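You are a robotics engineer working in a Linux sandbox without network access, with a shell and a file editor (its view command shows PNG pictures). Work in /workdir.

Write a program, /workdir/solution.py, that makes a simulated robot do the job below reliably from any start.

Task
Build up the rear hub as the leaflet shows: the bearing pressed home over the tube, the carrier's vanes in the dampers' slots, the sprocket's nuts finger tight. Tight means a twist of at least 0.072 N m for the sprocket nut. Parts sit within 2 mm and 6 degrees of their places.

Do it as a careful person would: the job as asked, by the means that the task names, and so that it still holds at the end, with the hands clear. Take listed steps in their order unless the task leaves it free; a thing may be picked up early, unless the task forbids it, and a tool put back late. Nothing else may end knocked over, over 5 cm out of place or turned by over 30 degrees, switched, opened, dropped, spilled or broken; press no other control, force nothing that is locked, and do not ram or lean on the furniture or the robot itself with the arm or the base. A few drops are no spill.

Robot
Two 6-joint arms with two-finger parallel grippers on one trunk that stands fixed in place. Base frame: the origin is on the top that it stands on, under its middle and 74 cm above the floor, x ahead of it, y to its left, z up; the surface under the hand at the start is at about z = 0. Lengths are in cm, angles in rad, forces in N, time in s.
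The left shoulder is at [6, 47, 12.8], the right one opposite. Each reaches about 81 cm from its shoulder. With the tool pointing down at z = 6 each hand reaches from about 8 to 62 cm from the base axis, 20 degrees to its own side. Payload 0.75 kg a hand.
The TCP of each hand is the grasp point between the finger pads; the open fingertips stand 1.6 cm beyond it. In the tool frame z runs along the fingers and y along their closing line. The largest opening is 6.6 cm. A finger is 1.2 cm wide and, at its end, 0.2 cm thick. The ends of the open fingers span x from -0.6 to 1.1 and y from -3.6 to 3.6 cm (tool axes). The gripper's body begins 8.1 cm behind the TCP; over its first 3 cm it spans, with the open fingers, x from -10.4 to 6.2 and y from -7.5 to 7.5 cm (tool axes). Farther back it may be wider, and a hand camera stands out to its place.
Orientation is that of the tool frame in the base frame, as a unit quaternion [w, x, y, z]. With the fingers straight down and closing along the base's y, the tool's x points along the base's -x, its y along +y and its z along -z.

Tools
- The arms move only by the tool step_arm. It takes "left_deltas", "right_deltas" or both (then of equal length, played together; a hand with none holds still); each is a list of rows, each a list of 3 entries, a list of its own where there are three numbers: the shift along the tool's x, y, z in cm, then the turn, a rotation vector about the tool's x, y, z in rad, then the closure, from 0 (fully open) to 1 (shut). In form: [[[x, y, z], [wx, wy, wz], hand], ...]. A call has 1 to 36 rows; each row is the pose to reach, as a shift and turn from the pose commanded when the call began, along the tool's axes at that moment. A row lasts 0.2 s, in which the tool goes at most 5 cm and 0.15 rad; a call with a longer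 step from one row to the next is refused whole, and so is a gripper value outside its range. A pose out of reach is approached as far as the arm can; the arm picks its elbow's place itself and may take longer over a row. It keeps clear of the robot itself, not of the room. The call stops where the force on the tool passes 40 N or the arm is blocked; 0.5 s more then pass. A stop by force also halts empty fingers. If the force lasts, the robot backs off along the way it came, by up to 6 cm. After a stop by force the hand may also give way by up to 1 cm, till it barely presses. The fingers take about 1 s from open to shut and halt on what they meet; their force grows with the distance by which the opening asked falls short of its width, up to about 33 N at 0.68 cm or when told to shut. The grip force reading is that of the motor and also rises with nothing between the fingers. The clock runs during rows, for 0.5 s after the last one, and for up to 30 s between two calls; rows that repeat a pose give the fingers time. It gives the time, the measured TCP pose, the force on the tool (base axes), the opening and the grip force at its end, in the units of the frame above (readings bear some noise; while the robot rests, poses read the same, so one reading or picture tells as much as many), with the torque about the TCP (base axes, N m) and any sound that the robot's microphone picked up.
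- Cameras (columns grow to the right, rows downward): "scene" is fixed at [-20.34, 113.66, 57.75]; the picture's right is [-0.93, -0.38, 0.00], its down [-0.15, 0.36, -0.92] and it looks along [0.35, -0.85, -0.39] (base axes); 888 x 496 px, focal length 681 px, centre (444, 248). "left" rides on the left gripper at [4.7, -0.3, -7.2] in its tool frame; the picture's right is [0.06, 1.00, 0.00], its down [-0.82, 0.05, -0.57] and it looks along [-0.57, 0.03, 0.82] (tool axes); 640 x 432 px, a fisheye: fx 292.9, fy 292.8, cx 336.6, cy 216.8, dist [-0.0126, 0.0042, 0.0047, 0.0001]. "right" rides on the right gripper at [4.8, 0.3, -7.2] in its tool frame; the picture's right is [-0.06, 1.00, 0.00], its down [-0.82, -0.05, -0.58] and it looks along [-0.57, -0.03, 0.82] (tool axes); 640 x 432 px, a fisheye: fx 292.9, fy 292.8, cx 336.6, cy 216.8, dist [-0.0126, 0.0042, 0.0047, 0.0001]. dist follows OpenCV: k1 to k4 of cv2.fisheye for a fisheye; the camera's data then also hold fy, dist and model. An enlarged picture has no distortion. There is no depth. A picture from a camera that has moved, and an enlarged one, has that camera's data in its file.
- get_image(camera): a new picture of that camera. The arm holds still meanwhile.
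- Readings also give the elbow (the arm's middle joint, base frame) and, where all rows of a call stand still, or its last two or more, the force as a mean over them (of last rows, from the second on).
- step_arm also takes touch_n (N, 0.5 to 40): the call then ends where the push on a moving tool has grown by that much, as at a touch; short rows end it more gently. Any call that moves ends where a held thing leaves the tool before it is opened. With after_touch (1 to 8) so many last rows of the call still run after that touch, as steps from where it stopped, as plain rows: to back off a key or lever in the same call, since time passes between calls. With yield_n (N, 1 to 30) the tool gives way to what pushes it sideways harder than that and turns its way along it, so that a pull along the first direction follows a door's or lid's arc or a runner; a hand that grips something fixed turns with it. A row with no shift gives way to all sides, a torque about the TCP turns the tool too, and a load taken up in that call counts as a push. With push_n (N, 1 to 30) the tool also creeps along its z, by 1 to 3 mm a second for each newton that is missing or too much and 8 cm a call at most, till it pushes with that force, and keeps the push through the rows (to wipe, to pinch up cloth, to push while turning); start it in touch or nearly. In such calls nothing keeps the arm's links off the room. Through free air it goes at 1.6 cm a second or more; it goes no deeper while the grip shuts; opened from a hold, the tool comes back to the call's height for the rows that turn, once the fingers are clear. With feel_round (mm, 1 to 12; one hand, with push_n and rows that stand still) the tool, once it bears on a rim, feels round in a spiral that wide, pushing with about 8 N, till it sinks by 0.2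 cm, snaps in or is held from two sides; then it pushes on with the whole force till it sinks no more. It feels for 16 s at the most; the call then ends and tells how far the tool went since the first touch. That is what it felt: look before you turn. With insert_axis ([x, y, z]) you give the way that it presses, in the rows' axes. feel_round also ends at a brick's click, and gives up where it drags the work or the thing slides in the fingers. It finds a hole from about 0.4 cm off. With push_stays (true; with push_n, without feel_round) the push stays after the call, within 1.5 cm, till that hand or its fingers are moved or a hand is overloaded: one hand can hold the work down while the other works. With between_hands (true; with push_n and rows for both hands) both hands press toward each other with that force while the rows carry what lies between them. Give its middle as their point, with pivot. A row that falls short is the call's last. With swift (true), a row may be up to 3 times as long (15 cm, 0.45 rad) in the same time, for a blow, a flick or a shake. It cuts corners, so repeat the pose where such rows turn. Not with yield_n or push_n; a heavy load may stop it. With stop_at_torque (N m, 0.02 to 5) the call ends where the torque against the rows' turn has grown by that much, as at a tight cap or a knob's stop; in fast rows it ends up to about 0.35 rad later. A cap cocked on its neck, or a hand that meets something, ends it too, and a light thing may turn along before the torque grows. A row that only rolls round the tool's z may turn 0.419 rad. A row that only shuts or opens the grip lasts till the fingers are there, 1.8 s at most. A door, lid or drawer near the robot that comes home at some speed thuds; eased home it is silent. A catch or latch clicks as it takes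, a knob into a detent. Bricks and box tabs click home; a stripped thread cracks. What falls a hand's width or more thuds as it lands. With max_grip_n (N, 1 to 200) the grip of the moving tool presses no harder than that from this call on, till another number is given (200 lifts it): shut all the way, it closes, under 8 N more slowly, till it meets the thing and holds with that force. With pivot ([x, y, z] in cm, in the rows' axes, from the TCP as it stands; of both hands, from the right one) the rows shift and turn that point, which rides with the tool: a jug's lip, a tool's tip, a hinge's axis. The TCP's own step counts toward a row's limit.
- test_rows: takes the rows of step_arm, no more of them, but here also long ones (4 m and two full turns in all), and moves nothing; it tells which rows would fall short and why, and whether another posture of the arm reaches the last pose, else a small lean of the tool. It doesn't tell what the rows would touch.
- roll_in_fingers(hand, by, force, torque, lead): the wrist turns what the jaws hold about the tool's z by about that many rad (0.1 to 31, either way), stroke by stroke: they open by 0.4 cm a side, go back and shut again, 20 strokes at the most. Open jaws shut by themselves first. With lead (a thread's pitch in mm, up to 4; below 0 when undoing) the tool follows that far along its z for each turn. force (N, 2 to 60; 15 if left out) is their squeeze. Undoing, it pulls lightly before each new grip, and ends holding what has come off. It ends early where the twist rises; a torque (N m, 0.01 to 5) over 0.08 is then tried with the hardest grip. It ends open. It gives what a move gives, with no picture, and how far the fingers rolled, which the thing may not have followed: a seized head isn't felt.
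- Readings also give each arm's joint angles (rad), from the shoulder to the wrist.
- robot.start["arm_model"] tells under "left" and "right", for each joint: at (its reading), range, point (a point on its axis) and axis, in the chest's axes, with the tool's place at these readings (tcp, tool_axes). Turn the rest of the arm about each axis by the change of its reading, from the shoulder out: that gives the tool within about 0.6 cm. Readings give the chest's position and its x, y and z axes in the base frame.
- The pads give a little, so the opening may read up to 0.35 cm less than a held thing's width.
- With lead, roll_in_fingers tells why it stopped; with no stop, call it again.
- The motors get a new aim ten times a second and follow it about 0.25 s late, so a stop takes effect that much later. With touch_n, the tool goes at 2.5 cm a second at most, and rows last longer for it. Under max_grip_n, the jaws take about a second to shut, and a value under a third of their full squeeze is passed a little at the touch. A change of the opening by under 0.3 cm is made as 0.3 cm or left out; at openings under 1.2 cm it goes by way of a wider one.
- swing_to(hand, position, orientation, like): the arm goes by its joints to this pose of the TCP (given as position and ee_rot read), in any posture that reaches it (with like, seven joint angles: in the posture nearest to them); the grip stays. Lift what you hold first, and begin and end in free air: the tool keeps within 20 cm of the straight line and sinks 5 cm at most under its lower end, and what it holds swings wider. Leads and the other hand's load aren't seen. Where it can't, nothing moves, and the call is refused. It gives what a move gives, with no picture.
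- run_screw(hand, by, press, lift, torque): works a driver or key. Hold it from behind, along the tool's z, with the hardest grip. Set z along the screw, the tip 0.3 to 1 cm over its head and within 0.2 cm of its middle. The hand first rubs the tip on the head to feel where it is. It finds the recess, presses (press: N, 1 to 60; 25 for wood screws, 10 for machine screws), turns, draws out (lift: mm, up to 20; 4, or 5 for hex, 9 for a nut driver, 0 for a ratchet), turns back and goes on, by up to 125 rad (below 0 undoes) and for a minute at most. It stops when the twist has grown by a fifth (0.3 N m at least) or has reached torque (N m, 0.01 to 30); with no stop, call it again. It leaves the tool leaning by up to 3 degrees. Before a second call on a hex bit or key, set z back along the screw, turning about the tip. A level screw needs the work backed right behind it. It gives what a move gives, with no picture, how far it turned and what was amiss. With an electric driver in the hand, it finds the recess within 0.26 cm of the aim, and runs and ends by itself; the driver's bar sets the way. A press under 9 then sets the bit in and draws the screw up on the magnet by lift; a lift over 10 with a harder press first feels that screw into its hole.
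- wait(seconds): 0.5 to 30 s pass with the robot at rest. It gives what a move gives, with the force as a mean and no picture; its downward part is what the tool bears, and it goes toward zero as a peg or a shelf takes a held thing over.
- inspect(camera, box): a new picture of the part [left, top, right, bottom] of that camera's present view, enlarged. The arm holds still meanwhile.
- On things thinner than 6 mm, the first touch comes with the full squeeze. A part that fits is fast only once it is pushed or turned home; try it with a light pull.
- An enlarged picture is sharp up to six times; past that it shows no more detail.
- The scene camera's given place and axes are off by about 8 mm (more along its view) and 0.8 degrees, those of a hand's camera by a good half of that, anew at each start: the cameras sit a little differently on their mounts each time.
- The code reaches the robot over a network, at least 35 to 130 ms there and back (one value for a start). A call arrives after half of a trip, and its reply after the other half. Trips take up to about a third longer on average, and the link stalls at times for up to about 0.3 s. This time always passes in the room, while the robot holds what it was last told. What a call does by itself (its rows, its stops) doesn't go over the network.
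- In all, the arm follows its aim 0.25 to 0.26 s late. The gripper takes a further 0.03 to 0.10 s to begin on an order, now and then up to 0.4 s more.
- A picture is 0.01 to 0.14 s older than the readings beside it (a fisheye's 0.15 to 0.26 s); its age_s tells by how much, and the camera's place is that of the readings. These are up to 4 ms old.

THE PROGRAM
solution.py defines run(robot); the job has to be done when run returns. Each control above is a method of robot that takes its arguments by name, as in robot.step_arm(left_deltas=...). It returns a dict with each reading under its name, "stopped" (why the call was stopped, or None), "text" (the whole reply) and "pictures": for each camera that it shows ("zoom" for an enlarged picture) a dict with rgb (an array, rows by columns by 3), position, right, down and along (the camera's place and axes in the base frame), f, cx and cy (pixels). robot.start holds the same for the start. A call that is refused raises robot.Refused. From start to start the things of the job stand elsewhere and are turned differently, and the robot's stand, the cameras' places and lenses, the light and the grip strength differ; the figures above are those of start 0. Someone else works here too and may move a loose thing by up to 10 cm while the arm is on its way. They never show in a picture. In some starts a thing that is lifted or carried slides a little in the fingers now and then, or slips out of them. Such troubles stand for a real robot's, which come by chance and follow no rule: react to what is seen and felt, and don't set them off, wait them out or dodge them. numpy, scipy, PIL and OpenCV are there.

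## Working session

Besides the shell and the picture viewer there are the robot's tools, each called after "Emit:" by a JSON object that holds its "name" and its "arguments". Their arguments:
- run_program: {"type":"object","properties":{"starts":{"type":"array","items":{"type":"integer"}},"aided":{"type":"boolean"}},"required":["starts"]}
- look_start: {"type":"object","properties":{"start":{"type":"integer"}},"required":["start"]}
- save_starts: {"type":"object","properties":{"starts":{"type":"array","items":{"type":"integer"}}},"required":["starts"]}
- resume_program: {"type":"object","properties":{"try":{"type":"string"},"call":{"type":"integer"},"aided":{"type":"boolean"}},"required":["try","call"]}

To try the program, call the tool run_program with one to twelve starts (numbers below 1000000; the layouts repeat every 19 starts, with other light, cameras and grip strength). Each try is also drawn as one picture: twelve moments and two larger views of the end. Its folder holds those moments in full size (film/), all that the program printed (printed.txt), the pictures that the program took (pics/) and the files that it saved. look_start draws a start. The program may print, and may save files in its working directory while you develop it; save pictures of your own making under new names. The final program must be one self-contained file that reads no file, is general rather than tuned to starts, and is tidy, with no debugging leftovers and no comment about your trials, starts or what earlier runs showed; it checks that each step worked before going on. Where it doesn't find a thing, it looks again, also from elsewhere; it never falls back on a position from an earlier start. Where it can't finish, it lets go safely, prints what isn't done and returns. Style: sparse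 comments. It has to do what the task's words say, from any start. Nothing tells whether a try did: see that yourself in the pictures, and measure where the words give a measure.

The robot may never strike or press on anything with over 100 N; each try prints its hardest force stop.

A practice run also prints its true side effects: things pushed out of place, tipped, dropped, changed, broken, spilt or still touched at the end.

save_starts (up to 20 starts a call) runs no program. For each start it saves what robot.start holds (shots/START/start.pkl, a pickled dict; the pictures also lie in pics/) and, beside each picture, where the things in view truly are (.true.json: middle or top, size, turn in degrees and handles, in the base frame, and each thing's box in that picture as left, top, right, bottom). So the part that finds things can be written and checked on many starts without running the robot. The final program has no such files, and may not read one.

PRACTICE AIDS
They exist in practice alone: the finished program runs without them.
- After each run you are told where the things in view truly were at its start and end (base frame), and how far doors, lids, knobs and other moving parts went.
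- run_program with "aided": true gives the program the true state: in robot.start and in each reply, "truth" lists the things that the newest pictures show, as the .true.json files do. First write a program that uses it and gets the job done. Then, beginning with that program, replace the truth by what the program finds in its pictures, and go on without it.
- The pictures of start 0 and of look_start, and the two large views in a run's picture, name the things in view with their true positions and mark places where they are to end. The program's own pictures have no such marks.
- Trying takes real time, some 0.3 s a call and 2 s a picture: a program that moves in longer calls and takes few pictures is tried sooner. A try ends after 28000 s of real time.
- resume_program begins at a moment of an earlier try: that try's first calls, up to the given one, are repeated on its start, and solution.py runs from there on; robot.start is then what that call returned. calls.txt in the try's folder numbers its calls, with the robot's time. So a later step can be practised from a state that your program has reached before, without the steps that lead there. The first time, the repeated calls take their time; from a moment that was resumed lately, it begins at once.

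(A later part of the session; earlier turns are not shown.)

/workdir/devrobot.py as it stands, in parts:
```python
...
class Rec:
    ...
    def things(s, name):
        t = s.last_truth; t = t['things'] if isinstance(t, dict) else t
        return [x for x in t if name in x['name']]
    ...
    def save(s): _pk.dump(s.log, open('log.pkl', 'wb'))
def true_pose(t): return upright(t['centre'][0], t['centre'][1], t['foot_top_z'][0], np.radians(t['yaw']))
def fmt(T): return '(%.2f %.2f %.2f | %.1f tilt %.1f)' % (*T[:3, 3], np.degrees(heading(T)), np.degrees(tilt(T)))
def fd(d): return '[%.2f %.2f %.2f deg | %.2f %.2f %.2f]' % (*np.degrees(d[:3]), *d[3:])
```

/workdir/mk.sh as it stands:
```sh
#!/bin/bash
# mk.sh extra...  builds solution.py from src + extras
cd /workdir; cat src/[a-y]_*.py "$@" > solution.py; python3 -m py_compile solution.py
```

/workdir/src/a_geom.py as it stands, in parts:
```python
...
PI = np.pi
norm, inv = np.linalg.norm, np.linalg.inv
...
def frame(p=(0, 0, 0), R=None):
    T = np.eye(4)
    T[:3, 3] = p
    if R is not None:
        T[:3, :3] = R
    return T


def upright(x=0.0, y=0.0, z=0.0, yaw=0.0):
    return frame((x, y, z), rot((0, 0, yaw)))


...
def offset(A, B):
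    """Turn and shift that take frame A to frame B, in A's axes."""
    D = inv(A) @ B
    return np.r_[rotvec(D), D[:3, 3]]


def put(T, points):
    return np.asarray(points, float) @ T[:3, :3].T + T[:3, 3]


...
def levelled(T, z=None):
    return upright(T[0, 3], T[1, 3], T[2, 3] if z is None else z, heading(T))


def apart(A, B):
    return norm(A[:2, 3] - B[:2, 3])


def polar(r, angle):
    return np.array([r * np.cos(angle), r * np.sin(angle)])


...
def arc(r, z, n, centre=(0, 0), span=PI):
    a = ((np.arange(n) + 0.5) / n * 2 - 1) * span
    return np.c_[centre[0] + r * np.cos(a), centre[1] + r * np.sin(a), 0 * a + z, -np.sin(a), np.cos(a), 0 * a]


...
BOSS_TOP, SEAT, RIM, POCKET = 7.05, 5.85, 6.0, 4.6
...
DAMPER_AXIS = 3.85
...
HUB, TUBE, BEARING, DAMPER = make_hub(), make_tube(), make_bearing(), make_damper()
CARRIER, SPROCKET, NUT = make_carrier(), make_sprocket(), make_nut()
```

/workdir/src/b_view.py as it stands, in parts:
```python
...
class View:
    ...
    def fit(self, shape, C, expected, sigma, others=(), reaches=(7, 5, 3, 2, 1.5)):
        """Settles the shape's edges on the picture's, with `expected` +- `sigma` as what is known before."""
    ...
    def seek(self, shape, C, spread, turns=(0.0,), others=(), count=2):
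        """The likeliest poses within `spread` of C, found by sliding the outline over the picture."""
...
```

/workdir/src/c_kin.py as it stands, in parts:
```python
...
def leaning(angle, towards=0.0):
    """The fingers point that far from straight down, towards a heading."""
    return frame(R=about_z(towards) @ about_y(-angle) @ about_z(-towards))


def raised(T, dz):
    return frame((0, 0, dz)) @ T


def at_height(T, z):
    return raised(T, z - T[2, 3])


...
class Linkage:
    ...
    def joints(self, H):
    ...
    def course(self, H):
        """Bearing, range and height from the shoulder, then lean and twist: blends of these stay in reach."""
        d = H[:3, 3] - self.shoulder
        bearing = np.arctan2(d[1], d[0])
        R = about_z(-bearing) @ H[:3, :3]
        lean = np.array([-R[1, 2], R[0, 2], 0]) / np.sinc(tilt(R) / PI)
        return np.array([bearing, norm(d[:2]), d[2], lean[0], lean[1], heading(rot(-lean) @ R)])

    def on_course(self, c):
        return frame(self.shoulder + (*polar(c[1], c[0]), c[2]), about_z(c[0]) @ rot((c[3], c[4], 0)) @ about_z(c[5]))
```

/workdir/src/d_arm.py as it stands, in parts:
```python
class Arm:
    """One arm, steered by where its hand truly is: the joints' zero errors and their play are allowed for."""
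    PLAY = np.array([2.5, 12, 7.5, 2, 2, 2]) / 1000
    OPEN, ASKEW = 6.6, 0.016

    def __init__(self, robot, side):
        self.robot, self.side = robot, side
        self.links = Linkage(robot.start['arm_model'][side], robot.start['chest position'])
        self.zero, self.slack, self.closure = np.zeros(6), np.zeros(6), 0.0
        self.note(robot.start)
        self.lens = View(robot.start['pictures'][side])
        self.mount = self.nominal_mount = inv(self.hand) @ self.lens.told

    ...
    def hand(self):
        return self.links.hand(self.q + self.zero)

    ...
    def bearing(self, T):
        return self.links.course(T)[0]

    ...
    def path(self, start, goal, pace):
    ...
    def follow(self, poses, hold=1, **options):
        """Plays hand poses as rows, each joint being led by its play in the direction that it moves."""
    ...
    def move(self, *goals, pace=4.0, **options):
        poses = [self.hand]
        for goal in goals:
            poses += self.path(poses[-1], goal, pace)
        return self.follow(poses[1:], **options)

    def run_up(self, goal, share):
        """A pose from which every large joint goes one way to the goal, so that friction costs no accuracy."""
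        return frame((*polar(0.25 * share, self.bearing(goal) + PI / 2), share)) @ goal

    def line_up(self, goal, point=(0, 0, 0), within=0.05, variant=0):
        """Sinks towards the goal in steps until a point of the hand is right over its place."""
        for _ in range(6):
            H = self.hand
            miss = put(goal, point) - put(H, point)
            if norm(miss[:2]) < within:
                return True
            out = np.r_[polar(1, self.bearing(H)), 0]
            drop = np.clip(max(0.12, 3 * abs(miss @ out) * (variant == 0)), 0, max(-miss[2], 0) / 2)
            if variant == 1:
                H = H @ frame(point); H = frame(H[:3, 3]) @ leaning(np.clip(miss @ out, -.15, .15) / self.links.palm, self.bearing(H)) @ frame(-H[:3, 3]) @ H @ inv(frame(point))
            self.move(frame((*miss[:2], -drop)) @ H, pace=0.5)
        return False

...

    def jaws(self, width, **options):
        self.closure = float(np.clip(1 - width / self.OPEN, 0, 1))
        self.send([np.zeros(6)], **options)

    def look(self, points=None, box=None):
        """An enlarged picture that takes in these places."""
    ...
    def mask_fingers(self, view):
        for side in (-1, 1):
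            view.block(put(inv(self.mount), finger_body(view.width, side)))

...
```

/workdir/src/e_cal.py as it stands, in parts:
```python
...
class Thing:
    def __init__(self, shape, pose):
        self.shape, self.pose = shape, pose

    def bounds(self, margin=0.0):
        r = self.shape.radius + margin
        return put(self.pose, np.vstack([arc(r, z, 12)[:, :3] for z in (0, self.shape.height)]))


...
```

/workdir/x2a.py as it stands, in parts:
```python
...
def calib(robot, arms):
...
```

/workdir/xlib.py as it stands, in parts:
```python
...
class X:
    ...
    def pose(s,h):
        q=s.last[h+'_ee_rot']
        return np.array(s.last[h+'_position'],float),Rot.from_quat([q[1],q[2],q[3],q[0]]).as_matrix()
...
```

Emit:
{"name": "run_program", "arguments": {"starts": [4,9,16]}}

```text
start 4: the program ran to its end; ended at 231 s after 132 calls; force stops 0; side effects: none; picture: runs/012_start4/film.png
truly, at the start (base frame, cm): rear wheel hub middle [43.4, 1.9, 3.5], turned -154.0 degrees; distance tube middle [8.3, 10.1, 2.4], turned 143.0 degrees; rubber damper middle [28.1, -5.4, 1.2], turned 37.0 degrees; rubber damper middle [28.7, -18.8, 1.2], turned -175.0 degrees; rubber damper middle [41.0, -38.3, 1.2], turned 133.0 degrees; rubber damper middle [25.7, -30.7, 1.2], turned 82.0 degrees; sprocket carrier middle [43.2, -19.5, 2.3], turned -14.0 degrees; rear sprocket middle [39.5, 26.0, 2.5], turned -90.0 degrees; wheel bearing middle [29.0, 11.3, 0.6], turned 64.0 degrees; sprocket nut middle [19.5, -7.3, 0.5], turned -149.0 degrees; sprocket nut middle [22.6, 7.7, 0.5], turned -40.0 degrees; sprocket nut middle [25.4, 24.9, 0.5], turned 107.0 degrees; sprocket nut middle [39.9, 17.8, 0.5], turned 20.0 degrees; leaflet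 middle [67.4, 11.6, 13.3], turned -90.0 degrees
truly, at the end (base frame, cm): rear wheel hub middle [43.4, 1.9, 3.5], turned -154.0 degrees; distance tube middle [8.3, 10.1, 2.4], turned 143.0 degrees; rubber damper middle [28.1, -5.4, 1.2], turned 37.0 degrees; rubber damper middle [28.7, -18.8, 1.2], turned -175.0 degrees; rubber damper middle [41.0, -38.3, 1.2], turned 133.0 degrees; rubber damper middle [25.7, -30.7, 1.2], turned 82.0 degrees; sprocket carrier middle [43.2, -19.5, 2.3], turned -14.0 degrees; rear sprocket middle [39.5, 26.0, 2.5], turned -90.0 degrees; wheel bearing middle [29.0, 11.3, 0.6], turned 64.0 degrees; sprocket nut middle [19.5, -7.3, 0.5], turned -149.0 degrees; sprocket nut middle [22.6, 7.7, 0.5], turned -40.0 degrees; sprocket nut middle [25.4, 24.9, 0.5], turned 107.0 degrees; sprocket nut middle [39.9, 17.8, 0.5], turned 20.0 degrees
left 0 [2, 0, 4, 0, 1, 2, 1] rms [[0.39, 0.18, 1.09, 1.66], [0.46, 0.16, 0.44, 13.86], [0.43, 0.16, 0.38, 0.9]] max xy [1.9 0.5 0.5]
left 1 [2, 0, 3, 1, 1, 0, 1] rms [[0.37, 0.23, 1.57, 1.66], [0.4, 0.19, 0.28, 13.41], [0.42, 0.19, 1.01, 1.86]] max xy [2.6 0.4 1.2]
right 0 [2, 1, 0, 1, 2, 4, 1] rms [[0.41, 0.19, 1.42, 2.07], [0.47, 0.26, 0.33, 12.37], [0.33, 0.22, 0.87, 1.07]] max xy [2.  0.5 1.8]
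right 1 [2, 1, 1, 2, 5, 4, 0] rms [[0.41, 0.08, 1.29, 2.71], [0.29, 0.11, 0.29, 12.21], [0.28, 0.11, 0.53, 1.21]] max xy [2.6 0.4 0.9]

start 9: the program ran to its end; ended at 244 s after 157 calls; force stops 0; side effects: none; picture: runs/012_start9/film.png
truly, at the start (base frame, cm): rear wheel hub middle [30.5, -5.0, 3.5], turned -80.0 degrees; distance tube middle [23.4, -25.2, 2.4], turned 53.0 degrees; rubber damper middle [11.3, -25.2, 1.2], turned -97.0 degrees; rubber damper middle [41.7, -48.6, 1.2], turned 30.0 degrees; rubber damper middle [46.7, -0.8, 1.2], turned 32.0 degrees; rubber damper middle [25.1, -44.7, 1.2], turned -112.0 degrees; sprocket carrier middle [35.2, -26.0, 2.3], turned 45.0 degrees; rear sprocket middle [39.5, 16.0, 2.5], turned -90.0 degrees; wheel bearing middle [42.5, -40.6, 0.6], turned 166.0 degrees; sprocket nut middle [31.1, 30.3, 0.5], turned 79.0 degrees; sprocket nut middle [48.8, 20.2, 0.5], turned 105.0 degrees; sprocket nut middle [11.2, 19.5, 0.5], turned -33.0 degrees; sprocket nut middle [49.4, 6.2, 0.5], turned -89.0 degrees; leaflet middle [63.2, -5.5, 13.3], turned -95.0 degrees
truly, at the end (base frame, cm): rear wheel hub middle [30.5, -5.0, 3.5], turned -80.0 degrees; distance tube middle [23.4, -25.2, 2.4], turned 53.0 degrees; rubber damper middle [11.3, -25.2, 1.2], turned -97.0 degrees; rubber damper middle [41.7, -48.6, 1.2], turned 30.0 degrees; rubber damper middle [46.7, -0.8, 1.2], turned 32.0 degrees; rubber damper middle [25.1, -44.7, 1.2], turned -112.0 degrees; sprocket carrier middle [35.2, -26.0, 2.3], turned 45.0 degrees; rear sprocket middle [39.5, 16.0, 2.5], turned -90.0 degrees; wheel bearing middle [42.5, -40.6, 0.6], turned 166.0 degrees; sprocket nut middle [31.1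, 30.3, 0.5], turned 79.0 degrees; sprocket nut middle [11.2, 19.5, 0.5], turned -33.0 degrees; sprocket nut middle [49.4, 6.2, 0.5], turned -89.0 degrees
left 0 [2, 5, 2, 3, 1, 6, 5] rms [[0.28, 0.25, 1.62, 2.11], [0.19, 0.28, 0.59, 8.38], [0.25, 0.25, 0.91, 0.87]] max xy [2.7 1.2 1.3]
left 1 [2, 4, 0, 2, 1, 3, 1] rms [[0.45, 0.18, 1.79, 1.92], [0.34, 0.2, 0.36, 12.2], [0.34, 0.14, 1.03, 1.46]] max xy [3.2 0.5 2.4]
right 0 [0, 3, 3, 4, 2, 6, 0] rms [[0.36, 0.18, 1.22, 2.39], [0.44, 0.14, 0.46, 10.53], [0.43, 0.2, 0.89, 1.64]] max xy [2.1 0.7 1.2]
right 1 [1, 2, 2, 3, 0, 6, 0] rms [[0.35, 0.28, 1.91, 2.24], [0.45, 0.26, 0.41, 12.89], [0.4, 0.25, 0.78, 1.97]] max xy [3.7 0.5 1.5]

start 16: the program ran to its end; ended at 253 s after 163 calls; force stops 0; side effects: none; picture: runs/012_start16/film.png
truly, at the start (base frame, cm): rear wheel hub middle [31.7, 10.5, 3.5], turned -91.0 degrees; distance tube middle [46.1, 17.4, 2.4], turned -43.0 degrees; rubber damper middle [31.4, -38.8, 1.2], turned -91.0 degrees; rubber damper middle [29.3, -13.2, 1.2], turned -50.0 degrees; rubber damper middle [35.7, -27.5, 1.2], turned -150.0 degrees; rubber damper middle [59.6, -26.0, 1.2], turned -37.0 degrees; sprocket carrier middle [43.0, -8.3, 2.3], turned -88.0 degrees; rear sprocket middle [39.5, 31.0, 2.5], turned -90.0 degrees; wheel bearing middle [14.7, -8.4, 0.6], turned 29.0 degrees; sprocket nut middle [20.7, 12.4, 0.5], turned -149.0 degrees; sprocket nut middle [21.0, 31.5, 0.5], turned 105.0 degrees; sprocket nut middle [44.9, 46.3, 0.5], turned -72.0 degrees; sprocket nut middle [9.1, 29.2, 0.5], turned -98.0 degrees; leaflet middle [64.6, 9.3, 13.3], turned -94.0 degrees
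truly, at the end (base frame, cm): rear wheel hub middle [31.7, 10.5, 3.5], turned -91.0 degrees; distance tube middle [46.1, 17.4, 2.4], turned -43.0 degrees; rubber damper middle [31.4, -38.8, 1.2], turned -91.0 degrees; rubber damper middle [29.3, -13.2, 1.2], turned -50.0 degrees; rubber damper middle [35.7, -27.5, 1.2], turned -150.0 degrees; rubber damper middle [59.6, -26.0, 1.2], turned -37.0 degrees; sprocket carrier middle [43.0, -8.3, 2.3], turned -88.0 degrees; rear sprocket middle [39.5, 31.0, 2.5], turned -90.0 degrees; wheel bearing middle [14.7, -8.4, 0.6], turned 29.0 degrees; sprocket nut middle [20.7, 12.4, 0.5], turned -149.0 degrees; sprocket nut middle [21.0, 31.5, 0.5], turned 105.0 degrees; sprocket nut middle [44.9, 46.3, 0.5], turned -72.0 degrees; sprocket nut middle [9.1, 29.2, 0.5], turned -98.0 degrees
left 0 [1, 3, 1, 2, 1, 6, 0] rms [[0.42, 0.19, 1.4, 1.97], [0.44, 0.19, 0.65, 10.82], [0.44, 0.19, 1.1, 1.18]] max xy [2.3 1.5 1.6]
left 1 [3, 2, 4, 2, 3, 4, 1] rms [[0.48, 0.2, 1.48, 1.95], [0.48, 0.2, 0.31, 10.98], [0.51, 0.21, 1.06, 1.77]] max xy [2.1 0.4 1.8]
right 0 [2, 4, 1, 6, 2, 2, 5] rms [[0.37, 0.29, 1.16, 1.33], [0.35, 0.28, 0.48, 11.43], [0.3, 0.28, 0.78, 1.59]] max xy [1.6 0.9 1.2]
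right 1 [4, 2, 1, 2, 6, 2, 3] rms [[0.46, 0.23, 1.44, 1.75], [0.33, 0.23, 0.35, 12.01], [0.44, 0.23, 1.12, 1.19]] max xy [2.8 0.5 1.6]
```

```bash
cd /workdir && python3 - <<'E'
s=open('/workdir/src/d_arm.py').read()
a=s.index('    def line_up('); b=s.index('    def jaws(')
s=s[:a]+'''    def line_up(self, goal, point=(0, 0, 0), within=0.05):
        """Comes down to just over the goal, with a point of the hand right over its place."""
        self.move(self.run_up(goal, 2.6), pace=3, hold=0)
        self.move(raised(goal, 1.7), raised(goal, 0.7), pace=0.5)
        for _ in range(6):
            H = self.hand
            here, miss = put(H, point), put(goal, point) - put(H, point)
            if norm(miss[:2]) < within and miss[2] > -0.45:
                return True
            bend = np.clip(miss[:2] @ polar(1, self.bearing(H)), -0.15, 0.15) / self.links.palm
            drop = max(-miss[2], 0) * 0.4
            self.move(frame(here + (*miss[:2], -drop)) @ leaning(bend, self.bearing(H)) @ frame(-here) @ H, pace=0.5)
        return norm((put(goal, point) - put(self.hand, point))[:2]) < 2.5 * within

    def sink(self, depth, pace=0.4, **options):
        return self.move(raised(self.hand, -depth), pace=pace, **options)

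    def sink_to(self, z, within=0.08):
        """Goes straight down to a height without passing it; False if something is in the way."""
        for _ in range(5):
            left = self.hand[2, 3] - z
            if left < within or not self.sink(left - 0.15 * (left > 0.5)):
                break
        return self.hand[2, 3] - z < 2 * within

'''+s[b:]
s=s.replace("    OPEN, ASKEW = 6.6, 0.016\n","    OPEN = 6.6\n")
s=s.replace("np.zeros(6), np.zeros(6), 0.0\n","np.zeros(6), np.zeros(6), 0.0\n        self.load = self.held = None\n        self.parked = False\n")
open('/workdir/src/d_arm.py','w').write(s)
s=open('/workdir/src/e_cal.py').read()
s=s.replace('''        self.shape, self.pose = shape, pose
''','''        self.shape, self.pose, self.rest = shape, pose, pose[2, 3]

    @property
    def top(self):
        return self.pose[2, 3] + self.shape.height
''')
open('/workdir/src/e_cal.py','w').write(s)
E
cat > src/h_bench.py <<'E'


# ---------------------------------------------------------------- handling

class Grip:
    """A way to hold a part: the hand's pose in the part's frame, the width held and the opening to come with."""

    def __init__(self, place, yaw, width, opening, lean=0.0, ahead=0.25):
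        self.width, self.opening, self.lean = width, min(opening, Arm.OPEN), lean
        self.pose = upright(*place, yaw) @ leaning(lean) @ frame((ahead, 0, 0))


def grips_for(shape, lean):
    if shape is TUBE:
        return [Grip((0, 0, 3.4), 0, 1.65, 3.4, lean)]
    if shape is BEARING:
        return [Grip((0, 0, 0.5), 0, 3.7, 5.2, lean)]
    if shape is DAMPER:
        return [Grip((-0.14, 1.72 * s, 1.55), 0.443 * s + flip, 3.22, 4.8, lean) for s in (-1, 1) for flip in (0, PI)
                for flip in [flip + PI / 2]]
    if shape is CARRIER:
        return [Grip((0, 0, 3.35), k * PI / 12, 3.6, 5.0, lean) for k in range(6)]
    if shape is SPROCKET:
        return [Grip((3.46, 0, 0.08), s * PI / 2, 1.13, 2.0, lean) for s in (-1, 1)]
    if shape is NUT:
        return [Grip((0, 0, 0.36), PI / 2, 1.3, 2.8, lean, 0.25 * (lean != 0))]
    return [Grip((0, 0, 5.5), 0, 4.8, 6.2, lean)]


def hand_points(width):
    fingers = [(x, s * y, h) for h in (0, 1.5, 3, 4.5, 6, 8) for x in (-0.9 - 0.22 * h, -0.3, 0.2 + 0.37 * h)
               for y in (width / 2, width / 2 + 0.3 + 0.46 * h) for s in (-1, 1)]
    body = [(x, y, h) for x in (-6.5, -2, 2, 6, 10.4) for y in (-7.5, -3.7, 0, 3.7, 7.5) for h in (9.5, 13)]
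    rest = [(x, y, h) for x in (-6.5, 5) for y in (-4, 4) for h in (18, 24)] + [(-6.5, y, 7.5) for y in (-2.5, 2.5)]
    return np.array(fingers + body + rest)


class Bench:
    """What is known of the table, and picking and placing on it."""

    def __init__(self, robot):
        self.robot = robot
        self.arms = [Arm(robot, side) for side in ('left', 'right')]
        self.things, self.leaflet = [], None

    def of(self, shape):
        return [thing for thing in self.things if thing.shape is shape]

    def standing(self, ignore=()):
        return [t for t in self.things if t not in ignore and all(t is not arm.load for arm in self.arms)]

    def off_fixtures(self, P, margin=1.5):
        """Whether these points keep off the leaflet and the robot's own stand."""
        if self.leaflet is not None:
            x, y, z = abs(put(inv(self.leaflet), P)).T
            if ((x < 9.7 - 0.35 * z + margin) & (y < 21 + margin) & (z < 26.5 + margin)).any():
                return False
        if (norm(P[:, :2], axis=1) < np.where(P[:, 2] < 8, 5.5, 3.5)).any():
            return False
        return not any(((norm(P[:, :2] - arm.links.shoulder[:2], axis=1) < 8) & (P[:, 2] < 18)).any() for arm in self.arms)

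    def crowding(self, P, ignore=()):
        """How far these points reach into the room kept round the other things."""
        worst = 0.0
        for thing in self.standing(ignore):
            inside = thing.shape.radius + 0.7 - norm(P[:, :2] - thing.pose[:2, 3], axis=1)
            worst = max(worst, np.minimum(inside, thing.top + 0.7 - P[:, 2]).max())
        return worst

    def effort(self, arm, H, grip, ignore=(), rise=3.5):
        """How awkward a pose of the hand is; infinite where it can't be taken."""
        if not (arm.reaches(H) and arm.reaches(raised(H, rise))):
            return np.inf
        P = put(H, hand_points(grip.opening))
        crowding = self.crowding(P, ignore)
        if crowding > 0.55 or not self.off_fixtures(P):
            return np.inf
        q = arm.links.joints(H)
        return 6 * crowding + 0.05 * q[5] ** 2 + 4 * max(0.8 - q[2], 0) + 4 * abs(grip.lean) + 2 * abs(q[3])

    def easiest(self, arm, poses, grip, ignore=(), rise=3.5):
        return min(((self.effort(arm, pose @ grip.pose, grip, ignore, rise), pose) for pose in poses),
                   key=lambda entry: entry[0], default=(np.inf, None))

    def headroom(self, arm, H):
        """The height at which the hand passes safely over this spot."""
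        girth, hang = 4.5, 0.0
        if arm.load:
            girth = max(girth, arm.load.shape.radius + norm(arm.held[:2, 3]))
            hang = H[2, 3] - put(H @ arm.held, arc(arm.load.shape.radius, 0, 8)[:, :3])[:, 2].min()
        tops = [t.top - max(0.0, apart(H, t.pose) - t.shape.radius - girth - 1) for t in self.standing()]
        return max(tops + [1.0]) + max(hang, 0) + 2

    def route(self, arm, *stops):
        poses = [stops[0]]
        for stop in stops[1:]:
            poses += arm.path(poses[-1], stop, 3.0 if arm.load else 4.0)
        return [at_height(H, max(H[2, 3], self.headroom(arm, H))) for H in poses]

    def travel(self, arm, goal, park_other=True):
        for other in self.arms:
            if park_other and other is not arm:
                self.park(other)
        start, P = arm.hand, hand_points(arm.width)
        poses = self.route(arm, start, goal)
        for reach in (42, 34, 26):
            if all(self.off_fixtures(put(H, P), 1.0) for H in poses[2:-2]):
                break
            a, b = arm.links.course(start), arm.links.course(goal)
            a[1], b[1] = min(a[1], reach), min(b[1], reach)
            poses = self.route(arm, start, arm.links.on_course(a), arm.links.on_course(b), goal)
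        arm.parked = False
        rise = arm.path(start, poses[0], 2.0) if poses[0][2, 3] > start[2, 3] + 0.2 else []
        fall = arm.path(poses[-1], goal, 2.0) if poses[-1][2, 3] > goal[2, 3] + 0.2 else []
        return arm.follow(rise + poses[1:] + fall)

    def park(self, arm):
        if not arm.parked:
            self.travel(arm, upright(27, 1.06 * arm.links.shoulder[1], 20), park_other=False)
            arm.parked = True

    def covers(self, view, but):
        """The other shapes as the camera has them."""
        poses = [(t.shape, t.pose) for t in self.standing([but]) if apart(t.pose, but.pose) < 16]
        C = [(shape, inv(view.pose) @ pose) for shape, pose in poses]
        if view.arm.load and view.arm.load is not but:
            C.append((view.arm.load.shape, inv(view.arm.mount) @ view.arm.held))
        return C

    def sight(self, arm, thing, spread=1.0, view=None):
        """Looks where a resting thing is; the match, or None if it isn't there."""
        if view is None:
            view = arm.look(thing.bounds(spread + 0.3))
            arm.mask_fingers(view)
        shape, others = thing.shape, self.covers(view, thing)
        C = inv(view.pose) @ at_height(thing.pose, thing.rest)
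        turns = np.arange(-2, 3) * 0.3 / shape.radius if shape.fold else (0.0,)
        starts = [C] + view.seek(shape, C, spread, turns, others)
        sigma = (0.006, 0.006, 0.2 if shape.fold else 0.01, 1, 1, 0.08)
        match = max((view.fit(shape, D, D, sigma, others) for D in starts), key=lambda m: m.score)
        self.last = view, match
        if match.score < 0.42:
            return None
        thing.pose = levelled(view.pose @ match.pose)
        return match

    def sight_load(self, arm):
        """Looks how the part sits in the fingers."""
        thing = arm.load
        thing.pose = arm.hand @ arm.held
        view = arm.look(thing.bounds(0.5))
        arm.mask_fingers(view)
        C = inv(arm.mount) @ arm.held
        sigma = (0.04, 0.04, 0.04 if thing.shape.fold else 0.01, 0.15, 0.15, 0.15)
        match = max((view.fit(thing.shape, D, C, sigma, reaches=reaches) for D in [C]
                     for reaches in ((7, 5, 3, 2, 1.5), (18, 12, 8, 5, 3, 2, 1.5))), key=lambda m: m.score)
        self.last = view, match
        if match.score < 0.42:
            return None
        arm.held = arm.mount @ match.pose
        return match

    def pick(self, arm, thing, grip):
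        shape = thing.shape
        over = shape.height - grip.pose[2, 3]
        arm.closure = 1 - grip.opening / arm.OPEN
        self.travel(arm, raised(thing.pose @ grip.pose, over + 2.8 + 0.6 * shape.radius))
        if not self.sight(arm, thing, 1.5):
            return False
        goal = thing.pose @ grip.pose
        arm.line_up(raised(goal, min(over, 0.4) if grip.opening - grip.width > 1.2 else over + 0.2), within=0.06)
        if not arm.sink_to(goal[2, 3]):
            return False
        arm.jaws(0)
        if abs(arm.width - grip.width) > 0.3:
            return False
        held = inv(arm.hand) @ thing.pose
        held[1, 3] = inv(grip.pose)[1, 3]
        arm.load, arm.held = thing, held
        return True

    def let_go(self, arm, gap, rise=3.0):
        thing = arm.load
        thing.pose = levelled(arm.hand @ arm.held, thing.rest)
        arm.load = None
        arm.jaws(arm.width + gap)
        arm.move(raised(arm.hand, rise), pace=1.5)
E
cat > x4.py <<'E'
def turns_of(pose, shape, n=None):
    n = n or shape.fold or 16
    return [pose @ upright(yaw=2 * PI * k / n) for k in range(n)]
def plan(b, arm, thing, targets, ignore, leans=(0,), rise=3.5):
    best = (np.inf,)
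    for lean in leans:
        for g in grips_for(thing.shape, lean):
            c1, p1 = b.easiest(arm, turns_of(thing.pose, thing.shape), g, [thing])
            c2, p2 = b.easiest(arm, targets, g, ignore + [thing], rise)
            if c1 + c2 < best[0]: best = (c1 + c2, g, p1, p2)
    return best
def tr(robot, name, near):
    L = robot.things(name)
    if not L: return 'unseen'
    t = min(L, key=lambda t: norm(np.array(t['centre'][:2]) - near[:2, 3])); return '%s c%s yaw %s tilt %s z%s' % (name, t['centre'], t['yaw'], t['tilt'], t['foot_top_z'])
def snap(b, name):
    v, m = b.last; im = v.rgb[:, :, ::-1].copy(); im[v.free == 0] //= 2
    cv2.imwrite('v%03d_%s.jpg' % (b.robot.n, name), im)
def st(arm): return 'w %.2f F %s %s' % (arm.width, arm.force, arm.stopped or '')
def setup(robot):
    global T0
    T0 = {k: robot.things(k) for k in ('hub', 'rear sprocket', 'carrier', 'nut', 'damper', 'tube', 'bearing', 'leaflet')}
    b = Bench(robot); hub = calib(robot, b.arms); b.arms[0].parked = True
    b.things = [hub] + [Thing(sh, true_pose(t)) for sh, k in ((TUBE, 'tube'), (BEARING, 'bearing'), (DAMPER, 'damper'), (CARRIER, 'carrier'), (SPROCKET, 'rear sprocket'), (NUT, 'nut')) for t in T0[k]]
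    lf = T0['leaflet'][0]; b.leaflet = upright(*lf['centre'][:2], 0, np.radians(lf['yaw'] + 90))
    return b, hub
NAME = {'tube': 'tube', 'bearing': 'bearing', 'damper': 'damper', 'carrier': 'carrier', 'sprocket': 'rear sprocket', 'nut': 'nut', 'hub': 'hub'}
def refresh(b, thing):
    L = b.robot.things(NAME[thing.shape.name])
    if L:
        t = min(L, key=lambda t: norm(np.array(t['centre'][:2]) - thing.pose[:2, 3]))
        if 1.5 < apart(true_pose(t), thing.pose) < 11: print('MOVED', thing.shape.name, fmt(thing.pose), fmt(true_pose(t))); thing.pose = true_pose(t); return True
def fetch(b, arm, thing, base, places, entry, leans=(0,)):
    robot = b.robot; name = thing.shape.name
    for k in range(3):
        p = plan(b, arm, thing, [base.pose @ P for P in places], [t for t in b.things if apart(t.pose, base.pose) < 7], leans, entry + 3)
        if p[0] == np.inf: print('no plan', name); return None
        _, g, thing.pose, target = p; place = inv(base.pose) @ target
        ok = b.pick(arm, thing, g); print(name, 'pick', ok, 'score %.2f' % b.last[1].score, st(arm), fmt(thing.pose), fd(offset(thing.pose @ g.pose, arm.hand)))
        if ok: break
        arm.jaws(g.opening); arm.move(raised(arm.hand, 5)); robot.get_image(camera=arm.side); refresh(b, thing)
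    else: return None
    arm.move(raised(arm.hand, 2.5), pace=1); h0 = arm.held; m = b.sight_load(arm)
    print('  held %.2f' % b.last[1].score, fd(offset(h0, arm.held)), st(arm))
    b.travel(arm, raised(base.pose @ place @ inv(arm.held), entry + 3)); h0 = arm.held; m = b.sight_load(arm)
    print('  held %.2f' % b.last[1].score, fd(offset(h0, arm.held)), st(arm))
    p0 = base.pose; m = b.sight(arm, base, 1.0); print('  base %.2f n %d' % (b.last[1].score, b.last[1].samples), fd(offset(p0, base.pose)))
    if refresh(b, base): b.travel(arm, raised(base.pose @ place @ inv(arm.held), entry + 3)); b.sight(arm, base, 1.0)
    return place
def run(robot):
    robot = Rec(robot)
    try:
        b, hub = setup(robot); arm = b.arms[1]; print('calls', robot.n)
        tube = b.of(TUBE)[0]
        place = fetch(b, arm, tube, hub, turns_of(upright(z=1.05), TUBE), 6.0)
        goal = hub.pose @ place @ inv(arm.held); pt = arm.held[:3, 3]
        ok = arm.line_up(raised(goal, 4.8 + .3), pt); print('  lined', ok, fd(offset(goal, arm.hand)))
        ok = arm.sink_to(goal[2, 3] + 2.3); print('  sunk', ok, fd(offset(goal, arm.hand)), st(arm))
        tube.rest = 1.05; b.let_go(arm, .6, 4); b.sight(arm, hub); print('  ', tr(robot, 'tube', hub.pose), tr(robot, 'hub', hub.pose))
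        br = b.of(BEARING)[0]
        place = fetch(b, arm, br, hub, turns_of(upright(z=SEAT), BEARING), 1.2)
        goal = hub.pose @ place @ inv(arm.held); pt = arm.held[:3, 3]
        ok = arm.line_up(raised(goal, 1.2 + .2), pt); print('  lined', ok, fd(offset(goal, arm.hand)))
        for k in range(4): arm.sink(.3); print('  sink', fd(offset(goal, arm.hand)), st(arm))
        br.rest = 6.9; b.let_go(arm, .8, 3); b.sight(arm, hub); print('  ', tr(robot, 'bearing', hub.pose))
        arm.closure = 1 - 3.0 / 6.6; P = upright(*hub.pose[:2, 3], hub.top, facing_of(arm.hand)) @ frame((.32, 0, 0))
        arm.line_up(raised(P, 1.4))
        for k in range(12):
            arm.sink(.5); print('  press', fd(offset(P, arm.hand)), st(arm))
            if arm.stopped or arm.force[2] > 38: break
        arm.move(raised(P, 5)); arm.move(raised(P, 5)); b.sight(arm, hub); print('  ', tr(robot, 'bearing', hub.pose)); br.rest = SEAT; br.pose = at_height(hub.pose, SEAT)
        print('calls', robot.n)
        pockets = [upright(yaw=k * PI / 2) @ upright(DAMPER_AXIS, 0, POCKET) for k in range(4)]
        for d in b.of(DAMPER):
            place = fetch(b, arm, d, hub, pockets, 2.45)
            if place is None: continue
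            pockets = [p for p in pockets if apart(p, place) > 1]
            goal = hub.pose @ place @ inv(arm.held); pt = arm.held[:3, 3]
            ok = arm.line_up(raised(goal, 2.45 + .2), pt); print('  lined', ok, fd(offset(goal, arm.hand)))
            for k in range(4): arm.sink(.55); print('  sink', fd(offset(goal, arm.hand)), st(arm))
            d.rest = POCKET; b.let_go(arm, .7, 5); b.sight(arm, hub); print('  ', tr(robot, 'damper', d.pose), fmt(hub.pose @ place), tr(robot, 'hub', hub.pose))
        print('calls', robot.n)
        _pk.dump(dict(cal=[(a.zero, a.mount) for a in b.arms], things=[(t.shape.name, t.pose, t.rest) for t in b.things], leaflet=b.leaflet), open('state.pkl', 'wb'))
    finally:
        robot.save()
facing_of = heading
E
./mk.sh devrobot.py x2a.py x4.py
```

```text
(no output)
```

Emit:
{"name": "run_program", "arguments": {"starts": [8,14], "aided": true}}

```text
start 8: the program ran to its end; ended at 262 s after 204 calls; force stops 1, the hardest at 44 N; side effects: none; picture: runs/013_start8/film.png
truly, at the start (base frame, cm): rear wheel hub middle [33.0, -6.3, 3.5], turned -82.0 degrees; distance tube middle [21.2, 2.0, 2.4], turned -167.0 degrees; rubber damper middle [29.3, -32.6, 1.2], turned -91.0 degrees; rubber damper middle [23.2, -23.6, 1.2], turned 171.0 degrees; rubber damper middle [13.7, -33.1, 1.2], turned 68.0 degrees; rubber damper middle [38.8, -39.8, 1.2], turned 38.0 degrees; sprocket carrier middle [45.4, -25.4, 2.3], turned -109.0 degrees; rear sprocket middle [39.5, 16.0, 2.5], turned -90.0 degrees; wheel bearing middle [13.4, 0.2, 0.6], turned 23.0 degrees; sprocket nut middle [10.2, -9.2, 0.5], turned 97.0 degrees; sprocket nut middle [17.6, 14.7, 0.5], turned 24.0 degrees; sprocket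 nut middle [29.4, 12.0, 0.5], turned 153.0 degrees; sprocket nut middle [32.5, 26.6, 0.5], turned 32.0 degrees; leaflet middle [66.0, -6.4, 13.3], turned -89.0 degrees
truly, at the end (base frame, cm): rear wheel hub middle [33.0, -6.2, 3.5], turned -81.0 degrees; distance tube middle [33.1, -6.1, 3.4], turned 161.0 degrees; rubber damper middle [33.7, -10.0, 5.8], turned -82.0 degrees; rubber damper middle [29.2, -6.8, 5.8], turned -170.0 degrees; rubber damper middle [13.7, -33.1, 1.2], turned 68.0 degrees; rubber damper middle [32.4, -2.4, 5.8], turned 98.0 degrees; sprocket carrier middle [45.4, -25.4, 2.3], turned -109.0 degrees; rear sprocket middle [39.5, 16.0, 2.5], turned -90.0 degrees; wheel bearing middle [33.0, -6.2, 6.5], turned -22.0 degrees; sprocket nut middle [10.2, -9.2, 0.5], turned 97.0 degrees; sprocket nut middle [17.6, 14.7, 0.5], turned 24.0 degrees; sprocket nut middle [29.4, 12.0, 0.5], turned 153.0 degrees; sprocket nut middle [32.5, 26.6, 0.5], turned 32.0 degrees; leaflet middle [66.0, -6.4, 13.3], turned -89.0 degrees
 F [ 0.2  0.  -1.7] 
  held 0.60 [-0.34 0.31 0.26 deg | -0.00 0.02 -0.02] w 2.98 F [-2.5 -3.3 -0.1] 
  base 0.82 n 219 [0.00 0.00 -0.09 deg | 0.01 0.02 -0.03]
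  lined True [0.00 0.26 -0.33 deg | -0.02 -0.16 2.63]
  sink [0.08 0.11 -0.32 deg | -0.06 -0.14 2.12] w 2.98 F [-0.5  0.1 -0.3] 
  sink [0.11 0.22 -0.32 deg | -0.14 -0.15 1.54] w 2.98 F [1.  0.  0.3] 
  sink [0.08 0.11 -0.32 deg | 0.01 -0.07 1.05] w 2.98 F [0.3 0.2 1.1] 
  sink [0.08 0.11 -0.31 deg | 0.05 -0.02 0.72] w 2.98 F [-0.2 -1.6  6.5] 
   damper c[33.7, -10.0, 5.8] yaw -82.0 tilt 0 z[4.6, 7.0] (33.08 -10.41 4.66 | -82.0 tilt 0.0) hub c[33.0, -6.2, 3.5] yaw -81.0 tilt 0 z[0.0, 7.1]
damper pick True score 0.73 w 2.98 F [ 0.1 -1.3  7.1]  (22.61 -23.81 -0.08 | 170.6 tilt 0.0) [-0.10 -0.04 -0.01 deg | 0.11 0.05 -0.02]
  held 0.59 [0.55 2.19 -1.57 deg | -0.09 -0.08 -0.09] w 2.98 F [-0.1  0.5 -1.9] 
  held 0.56 [0.18 0.19 -0.11 deg | -0.00 -0.01 -0.01] w 2.98 F [-1.5 -2.8 -0.5] 
  base 0.73 n 200 [0.00 0.00 0.12 deg | -0.03 -0.02 -0.01]
  lined True [-0.02 0.21 -0.04 deg | -0.02 0.08 2.69]
  sink [-0.09 0.12 -0.04 deg | -0.02 0.06 2.29] w 2.98 F [ 0.  -0.4  0. ] 
  sink [-0.06 -0.04 -0.03 deg | -0.04 -0.03 1.77] w 2.98 F [ 0.2 -1.7 -0.5] 
  sink [0.02 0.05 -0.02 deg | -0.07 -0.05 1.33] w 2.98 F [1.  1.  0.9] 
  sink [0.11 -0.02 -0.11 deg | -0.04 0.03 0.89] w 2.97 F [-1.2 -0.6  7.5] 
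   damper c[29.2, -6.8, 5.8] yaw -170.0 tilt 0 z[4.6, 7.0] (28.69 -7.15 4.68 | -172.0 tilt 0.0) hub c[33.0, -6.2, 3.5] yaw -81.0 tilt 0 z[0.0, 7.1]
damper pick False score 0.65 w 4.75 F [0.1 0.9 1.6]  (12.97 -33.22 -0.13 | 67.2 tilt 0.0) [0.22 0.01 0.06 deg | 0.04 0.25 2.08]
no plan damper
damper pick True score 0.76 w 2.97 F [1.3 0.8 3. ]  (38.06 -40.24 -0.14 | 37.3 tilt 0.0) [-0.06 -0.11 -0.32 deg | -0.16 0.07 -0.12]
  held 0.66 [-1.00 -2.46 1.39 deg | 0.09 -0.10 -0.15] w 2.97 F [ 0.4  0.7 -3.1] 
  held 0.66 [7.67 4.82 0.46 deg | -0.14 0.18 -0.26] w 2.97 F [-2.3 -4.9 -1.3] 
  base 0.76 n 224 [0.00 0.00 -0.01 deg | -0.01 0.02 -0.03]
  lined True [-0.08 -0.39 -0.64 deg | 0.36 -0.00 2.50]
  sink [0.09 -0.68 -0.51 deg | 0.36 0.02 2.15] w 2.97 F [0.5 1.1 0.7] 
  sink [0.19 -0.71 -0.62 deg | 0.36 0.09 1.77] w 2.97 F [0.1 0.3 1.1] 
  sink [0.19 -0.71 -0.62 deg | 0.24 0.07 1.28] w 2.97 F [ 0.9 -0.3  0.7] 
  sink [0.35 -0.99 -0.52 deg | 0.20 0.08 0.80] w 2.97 F [0.2 1.1 2.2] 
   damper c[32.4, -2.4, 5.8] yaw 98.0 tilt 0 z[4.6, 7.0] (32.01 -2.78 4.72 | 98.0 tilt 0.0) hub c[33.0, -6.2, 3.5] yaw -81.0 tilt 0 z[0.0, 7.1]
calls 204

start 14: the program ran to its end; ended at 296 s after 224 calls; force stops 1, the hardest at 42 N; side effects: none; picture: runs/013_start14/film.png
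truly, at the start (base frame, cm): rear wheel hub middle [25.8, -7.9, 3.5], turned 112.0 degrees; distance tube middle [16.9, -21.1, 2.4], turned 180.0 degrees; rubber damper middle [24.0, -38.6, 1.2], turned -100.0 degrees; rubber damper middle [36.2, -39.9, 1.2], turned -42.0 degrees; rubber damper middle [20.6, -47.1, 1.2], turned 106.0 degrees; rubber damper middle [37.6, -59.9, 1.2], turned -14.0 degrees; sprocket carrier middle [34.2, -25.8, 2.3], turned 178.0 degrees; rear sprocket middle [34.5, 11.0, 2.5], turned -90.0 degrees; wheel bearing middle [5.5, -26.6, 0.6], turned -72.0 degrees; sprocket nut middle [22.8, 16.6, 0.5], turned 21.0 degrees; sprocket nut middle [18.8, 25.5, 0.5], turned -95.0 degrees; sprocket nut middle [39.4, -13.5, 0.5], turned 166.0 degrees; sprocket nut middle [40.2, -3.0, 0.5], turned -93.0 degrees; leaflet middle [54.4, -6.5, 13.3], turned -90.0 degrees
truly, at the end (base frame, cm): rear wheel hub middle [25.8, -7.9, 3.5], turned 112.0 degrees; distance tube middle [25.8, -8.0, 3.4], turned 175.0 degrees; rubber damper middle [27.4, -11.4, 5.8], turned -69.0 degrees; rubber damper middle [29.5, -6.6, 5.8], turned 21.0 degrees; rubber damper middle [22.2, -9.3, 5.8], turned -157.0 degrees; rubber damper middle [24.3, -4.3, 5.8], turned 111.0 degrees; sprocket carrier middle [34.2, -25.8, 2.3], turned 178.0 degrees; rear sprocket middle [34.5, 11.0, 2.5], turned -90.0 degrees; wheel bearing middle [25.9, -7.9, 6.6], turned -105.0 degrees; sprocket nut middle [22.8, 16.6, 0.5], turned 21.0 degrees; sprocket nut middle [18.8, 25.5, 0.5], turned -95.0 degrees; sprocket nut middle [39.4, -13.5, 0.5], turned 166.0 degrees; sprocket nut middle [40.2, -3.0, 0.5], turned -93.0 degrees; leaflet middle [54.4, -6.5, 13.3], turned -90.0 degrees
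0.20 -0.20 | -42.9 tilt 0.0) [0.01 0.23 -0.39 deg | 0.04 0.07 -0.12]
  held 0.54 [-0.71 -1.15 -1.41 deg | 0.06 0.06 -0.01] w 2.97 F [ 0.4 -0.2 -2.1] 
  held 0.49 [0.57 1.12 -0.39 deg | -0.03 0.08 -0.05] w 2.97 F [-2.2 -2.9 -0.5] 
  base 0.83 n 241 [0.00 0.00 -0.07 deg | 0.04 0.00 0.04]
  lined True [-0.54 -0.19 0.09 deg | -0.06 0.03 2.97]
  sink [-0.53 -0.35 0.27 deg | -0.03 0.01 2.46] w 2.97 F [-0.5  1.3  0.8] 
  sink [-0.60 -0.44 0.13 deg | -0.09 -0.02 2.00] w 2.97 F [-0.1  0.6  0.6] 
  sink [-0.51 -0.36 0.31 deg | -0.03 -0.07 1.38] w 2.97 F [0.6 0.4 1.3] 
  sink [-0.60 -0.45 -0.17 deg | -0.03 -0.09 1.16] w 2.97 F [-1.8 -2.5 12.9] 
   damper c[29.5, -6.6, 5.8] yaw 21.0 tilt 0 z[4.6, 7.0] (29.33 -6.69 4.65 | 20.8 tilt 0.0) hub c[25.8, -7.9, 3.5] yaw 112.0 tilt 0 z[0.0, 7.1]
damper pick True score 0.79 w 2.97 F [0.  0.8 6.4]  (20.07 -47.38 -0.06 | 105.4 tilt 0.0) [-0.20 0.59 -0.03 deg | -0.15 0.07 -0.13]
  held 0.54 [0.51 4.08 -0.89 deg | -0.06 -0.04 0.03] w 2.97 F [-0.3  0.2 -1.9] 
  held 0.51 [-0.02 0.06 0.01 deg | 0.00 -0.00 -0.00] w 2.97 F [-0.2 -2.3 -1.8] 
  base 0.80 n 173 [0.00 0.00 -0.05 deg | -0.02 -0.03 0.03]
  lined True [-0.07 -0.14 0.24 deg | -0.12 0.18 2.86]
  sink [-0.06 -0.14 0.26 deg | -0.17 0.14 2.39] w 2.97 F [-0.4  0.7  0.6] 
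  sink [-0.13 -0.23 0.28 deg | -0.12 0.04 1.92] w 2.97 F [0.3 0.9 1.7] 
  sink [-0.05 -0.14 0.30 deg | -0.12 0.02 1.36] w 2.97 F [ 0.3 -0.4  0.4] 
  sink [-0.20 -0.32 0.07 deg | -0.09 -0.00 1.15] w 2.97 F [-0.7 -2.4 10.1] 
   damper c[22.2, -9.3, 5.8] yaw -157.0 tilt 0 z[4.6, 7.0] (22.16 -9.41 4.69 | -159.1 tilt 0.0) hub c[25.8, -7.9, 3.5] yaw 112.0 tilt 0 z[0.0, 7.1]
damper pick True score 0.82 w 2.97 F [ 0.2 -0.2  5.8]  (37.02 -60.45 -0.17 | -14.6 tilt 0.0) [0.32 -0.23 0.36 deg | -0.08 0.10 -0.04]
  held 0.49 [1.18 2.78 0.15 deg | -0.08 -0.07 -0.02] w 2.97 F [ 1.   0.5 -2.6] 
  held 0.58 [-1.46 -2.41 0.18 deg | 0.07 0.01 -0.02] w 2.97 F [-1.3 -3.2 -2.8] 
  base 0.75 n 230 [0.00 0.00 -0.13 deg | -0.02 -0.01 -0.05]
  lined True [-0.14 -0.25 -0.02 deg | 0.04 0.14 2.69]
  sink [-0.09 -0.14 -0.01 deg | 0.01 0.23 2.22] w 2.97 F [ 0.1  0.2 -0.3] 
  sink [-0.19 -0.10 0.01 deg | -0.04 0.26 1.68] w 2.97 F [-0.7  0.1  0.2] 
  sink [-0.19 -0.10 0.03 deg | 0.01 0.27 1.19] w 2.97 F [-0.8  1.   0.9] 
  sink [-0.27 -0.31 -0.06 deg | 0.09 0.19 0.63] w 2.97 F [ 0.1 -0.2  1.4] 
   damper c[24.3, -4.3, 5.8] yaw 111.0 tilt 0 z[4.6, 7.0] (24.40 -4.45 4.67 | 110.8 tilt 0.0) hub c[25.8, -7.9, 3.5] yaw 112.0 tilt 0 z[0.0, 7.1]
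calls 224
```

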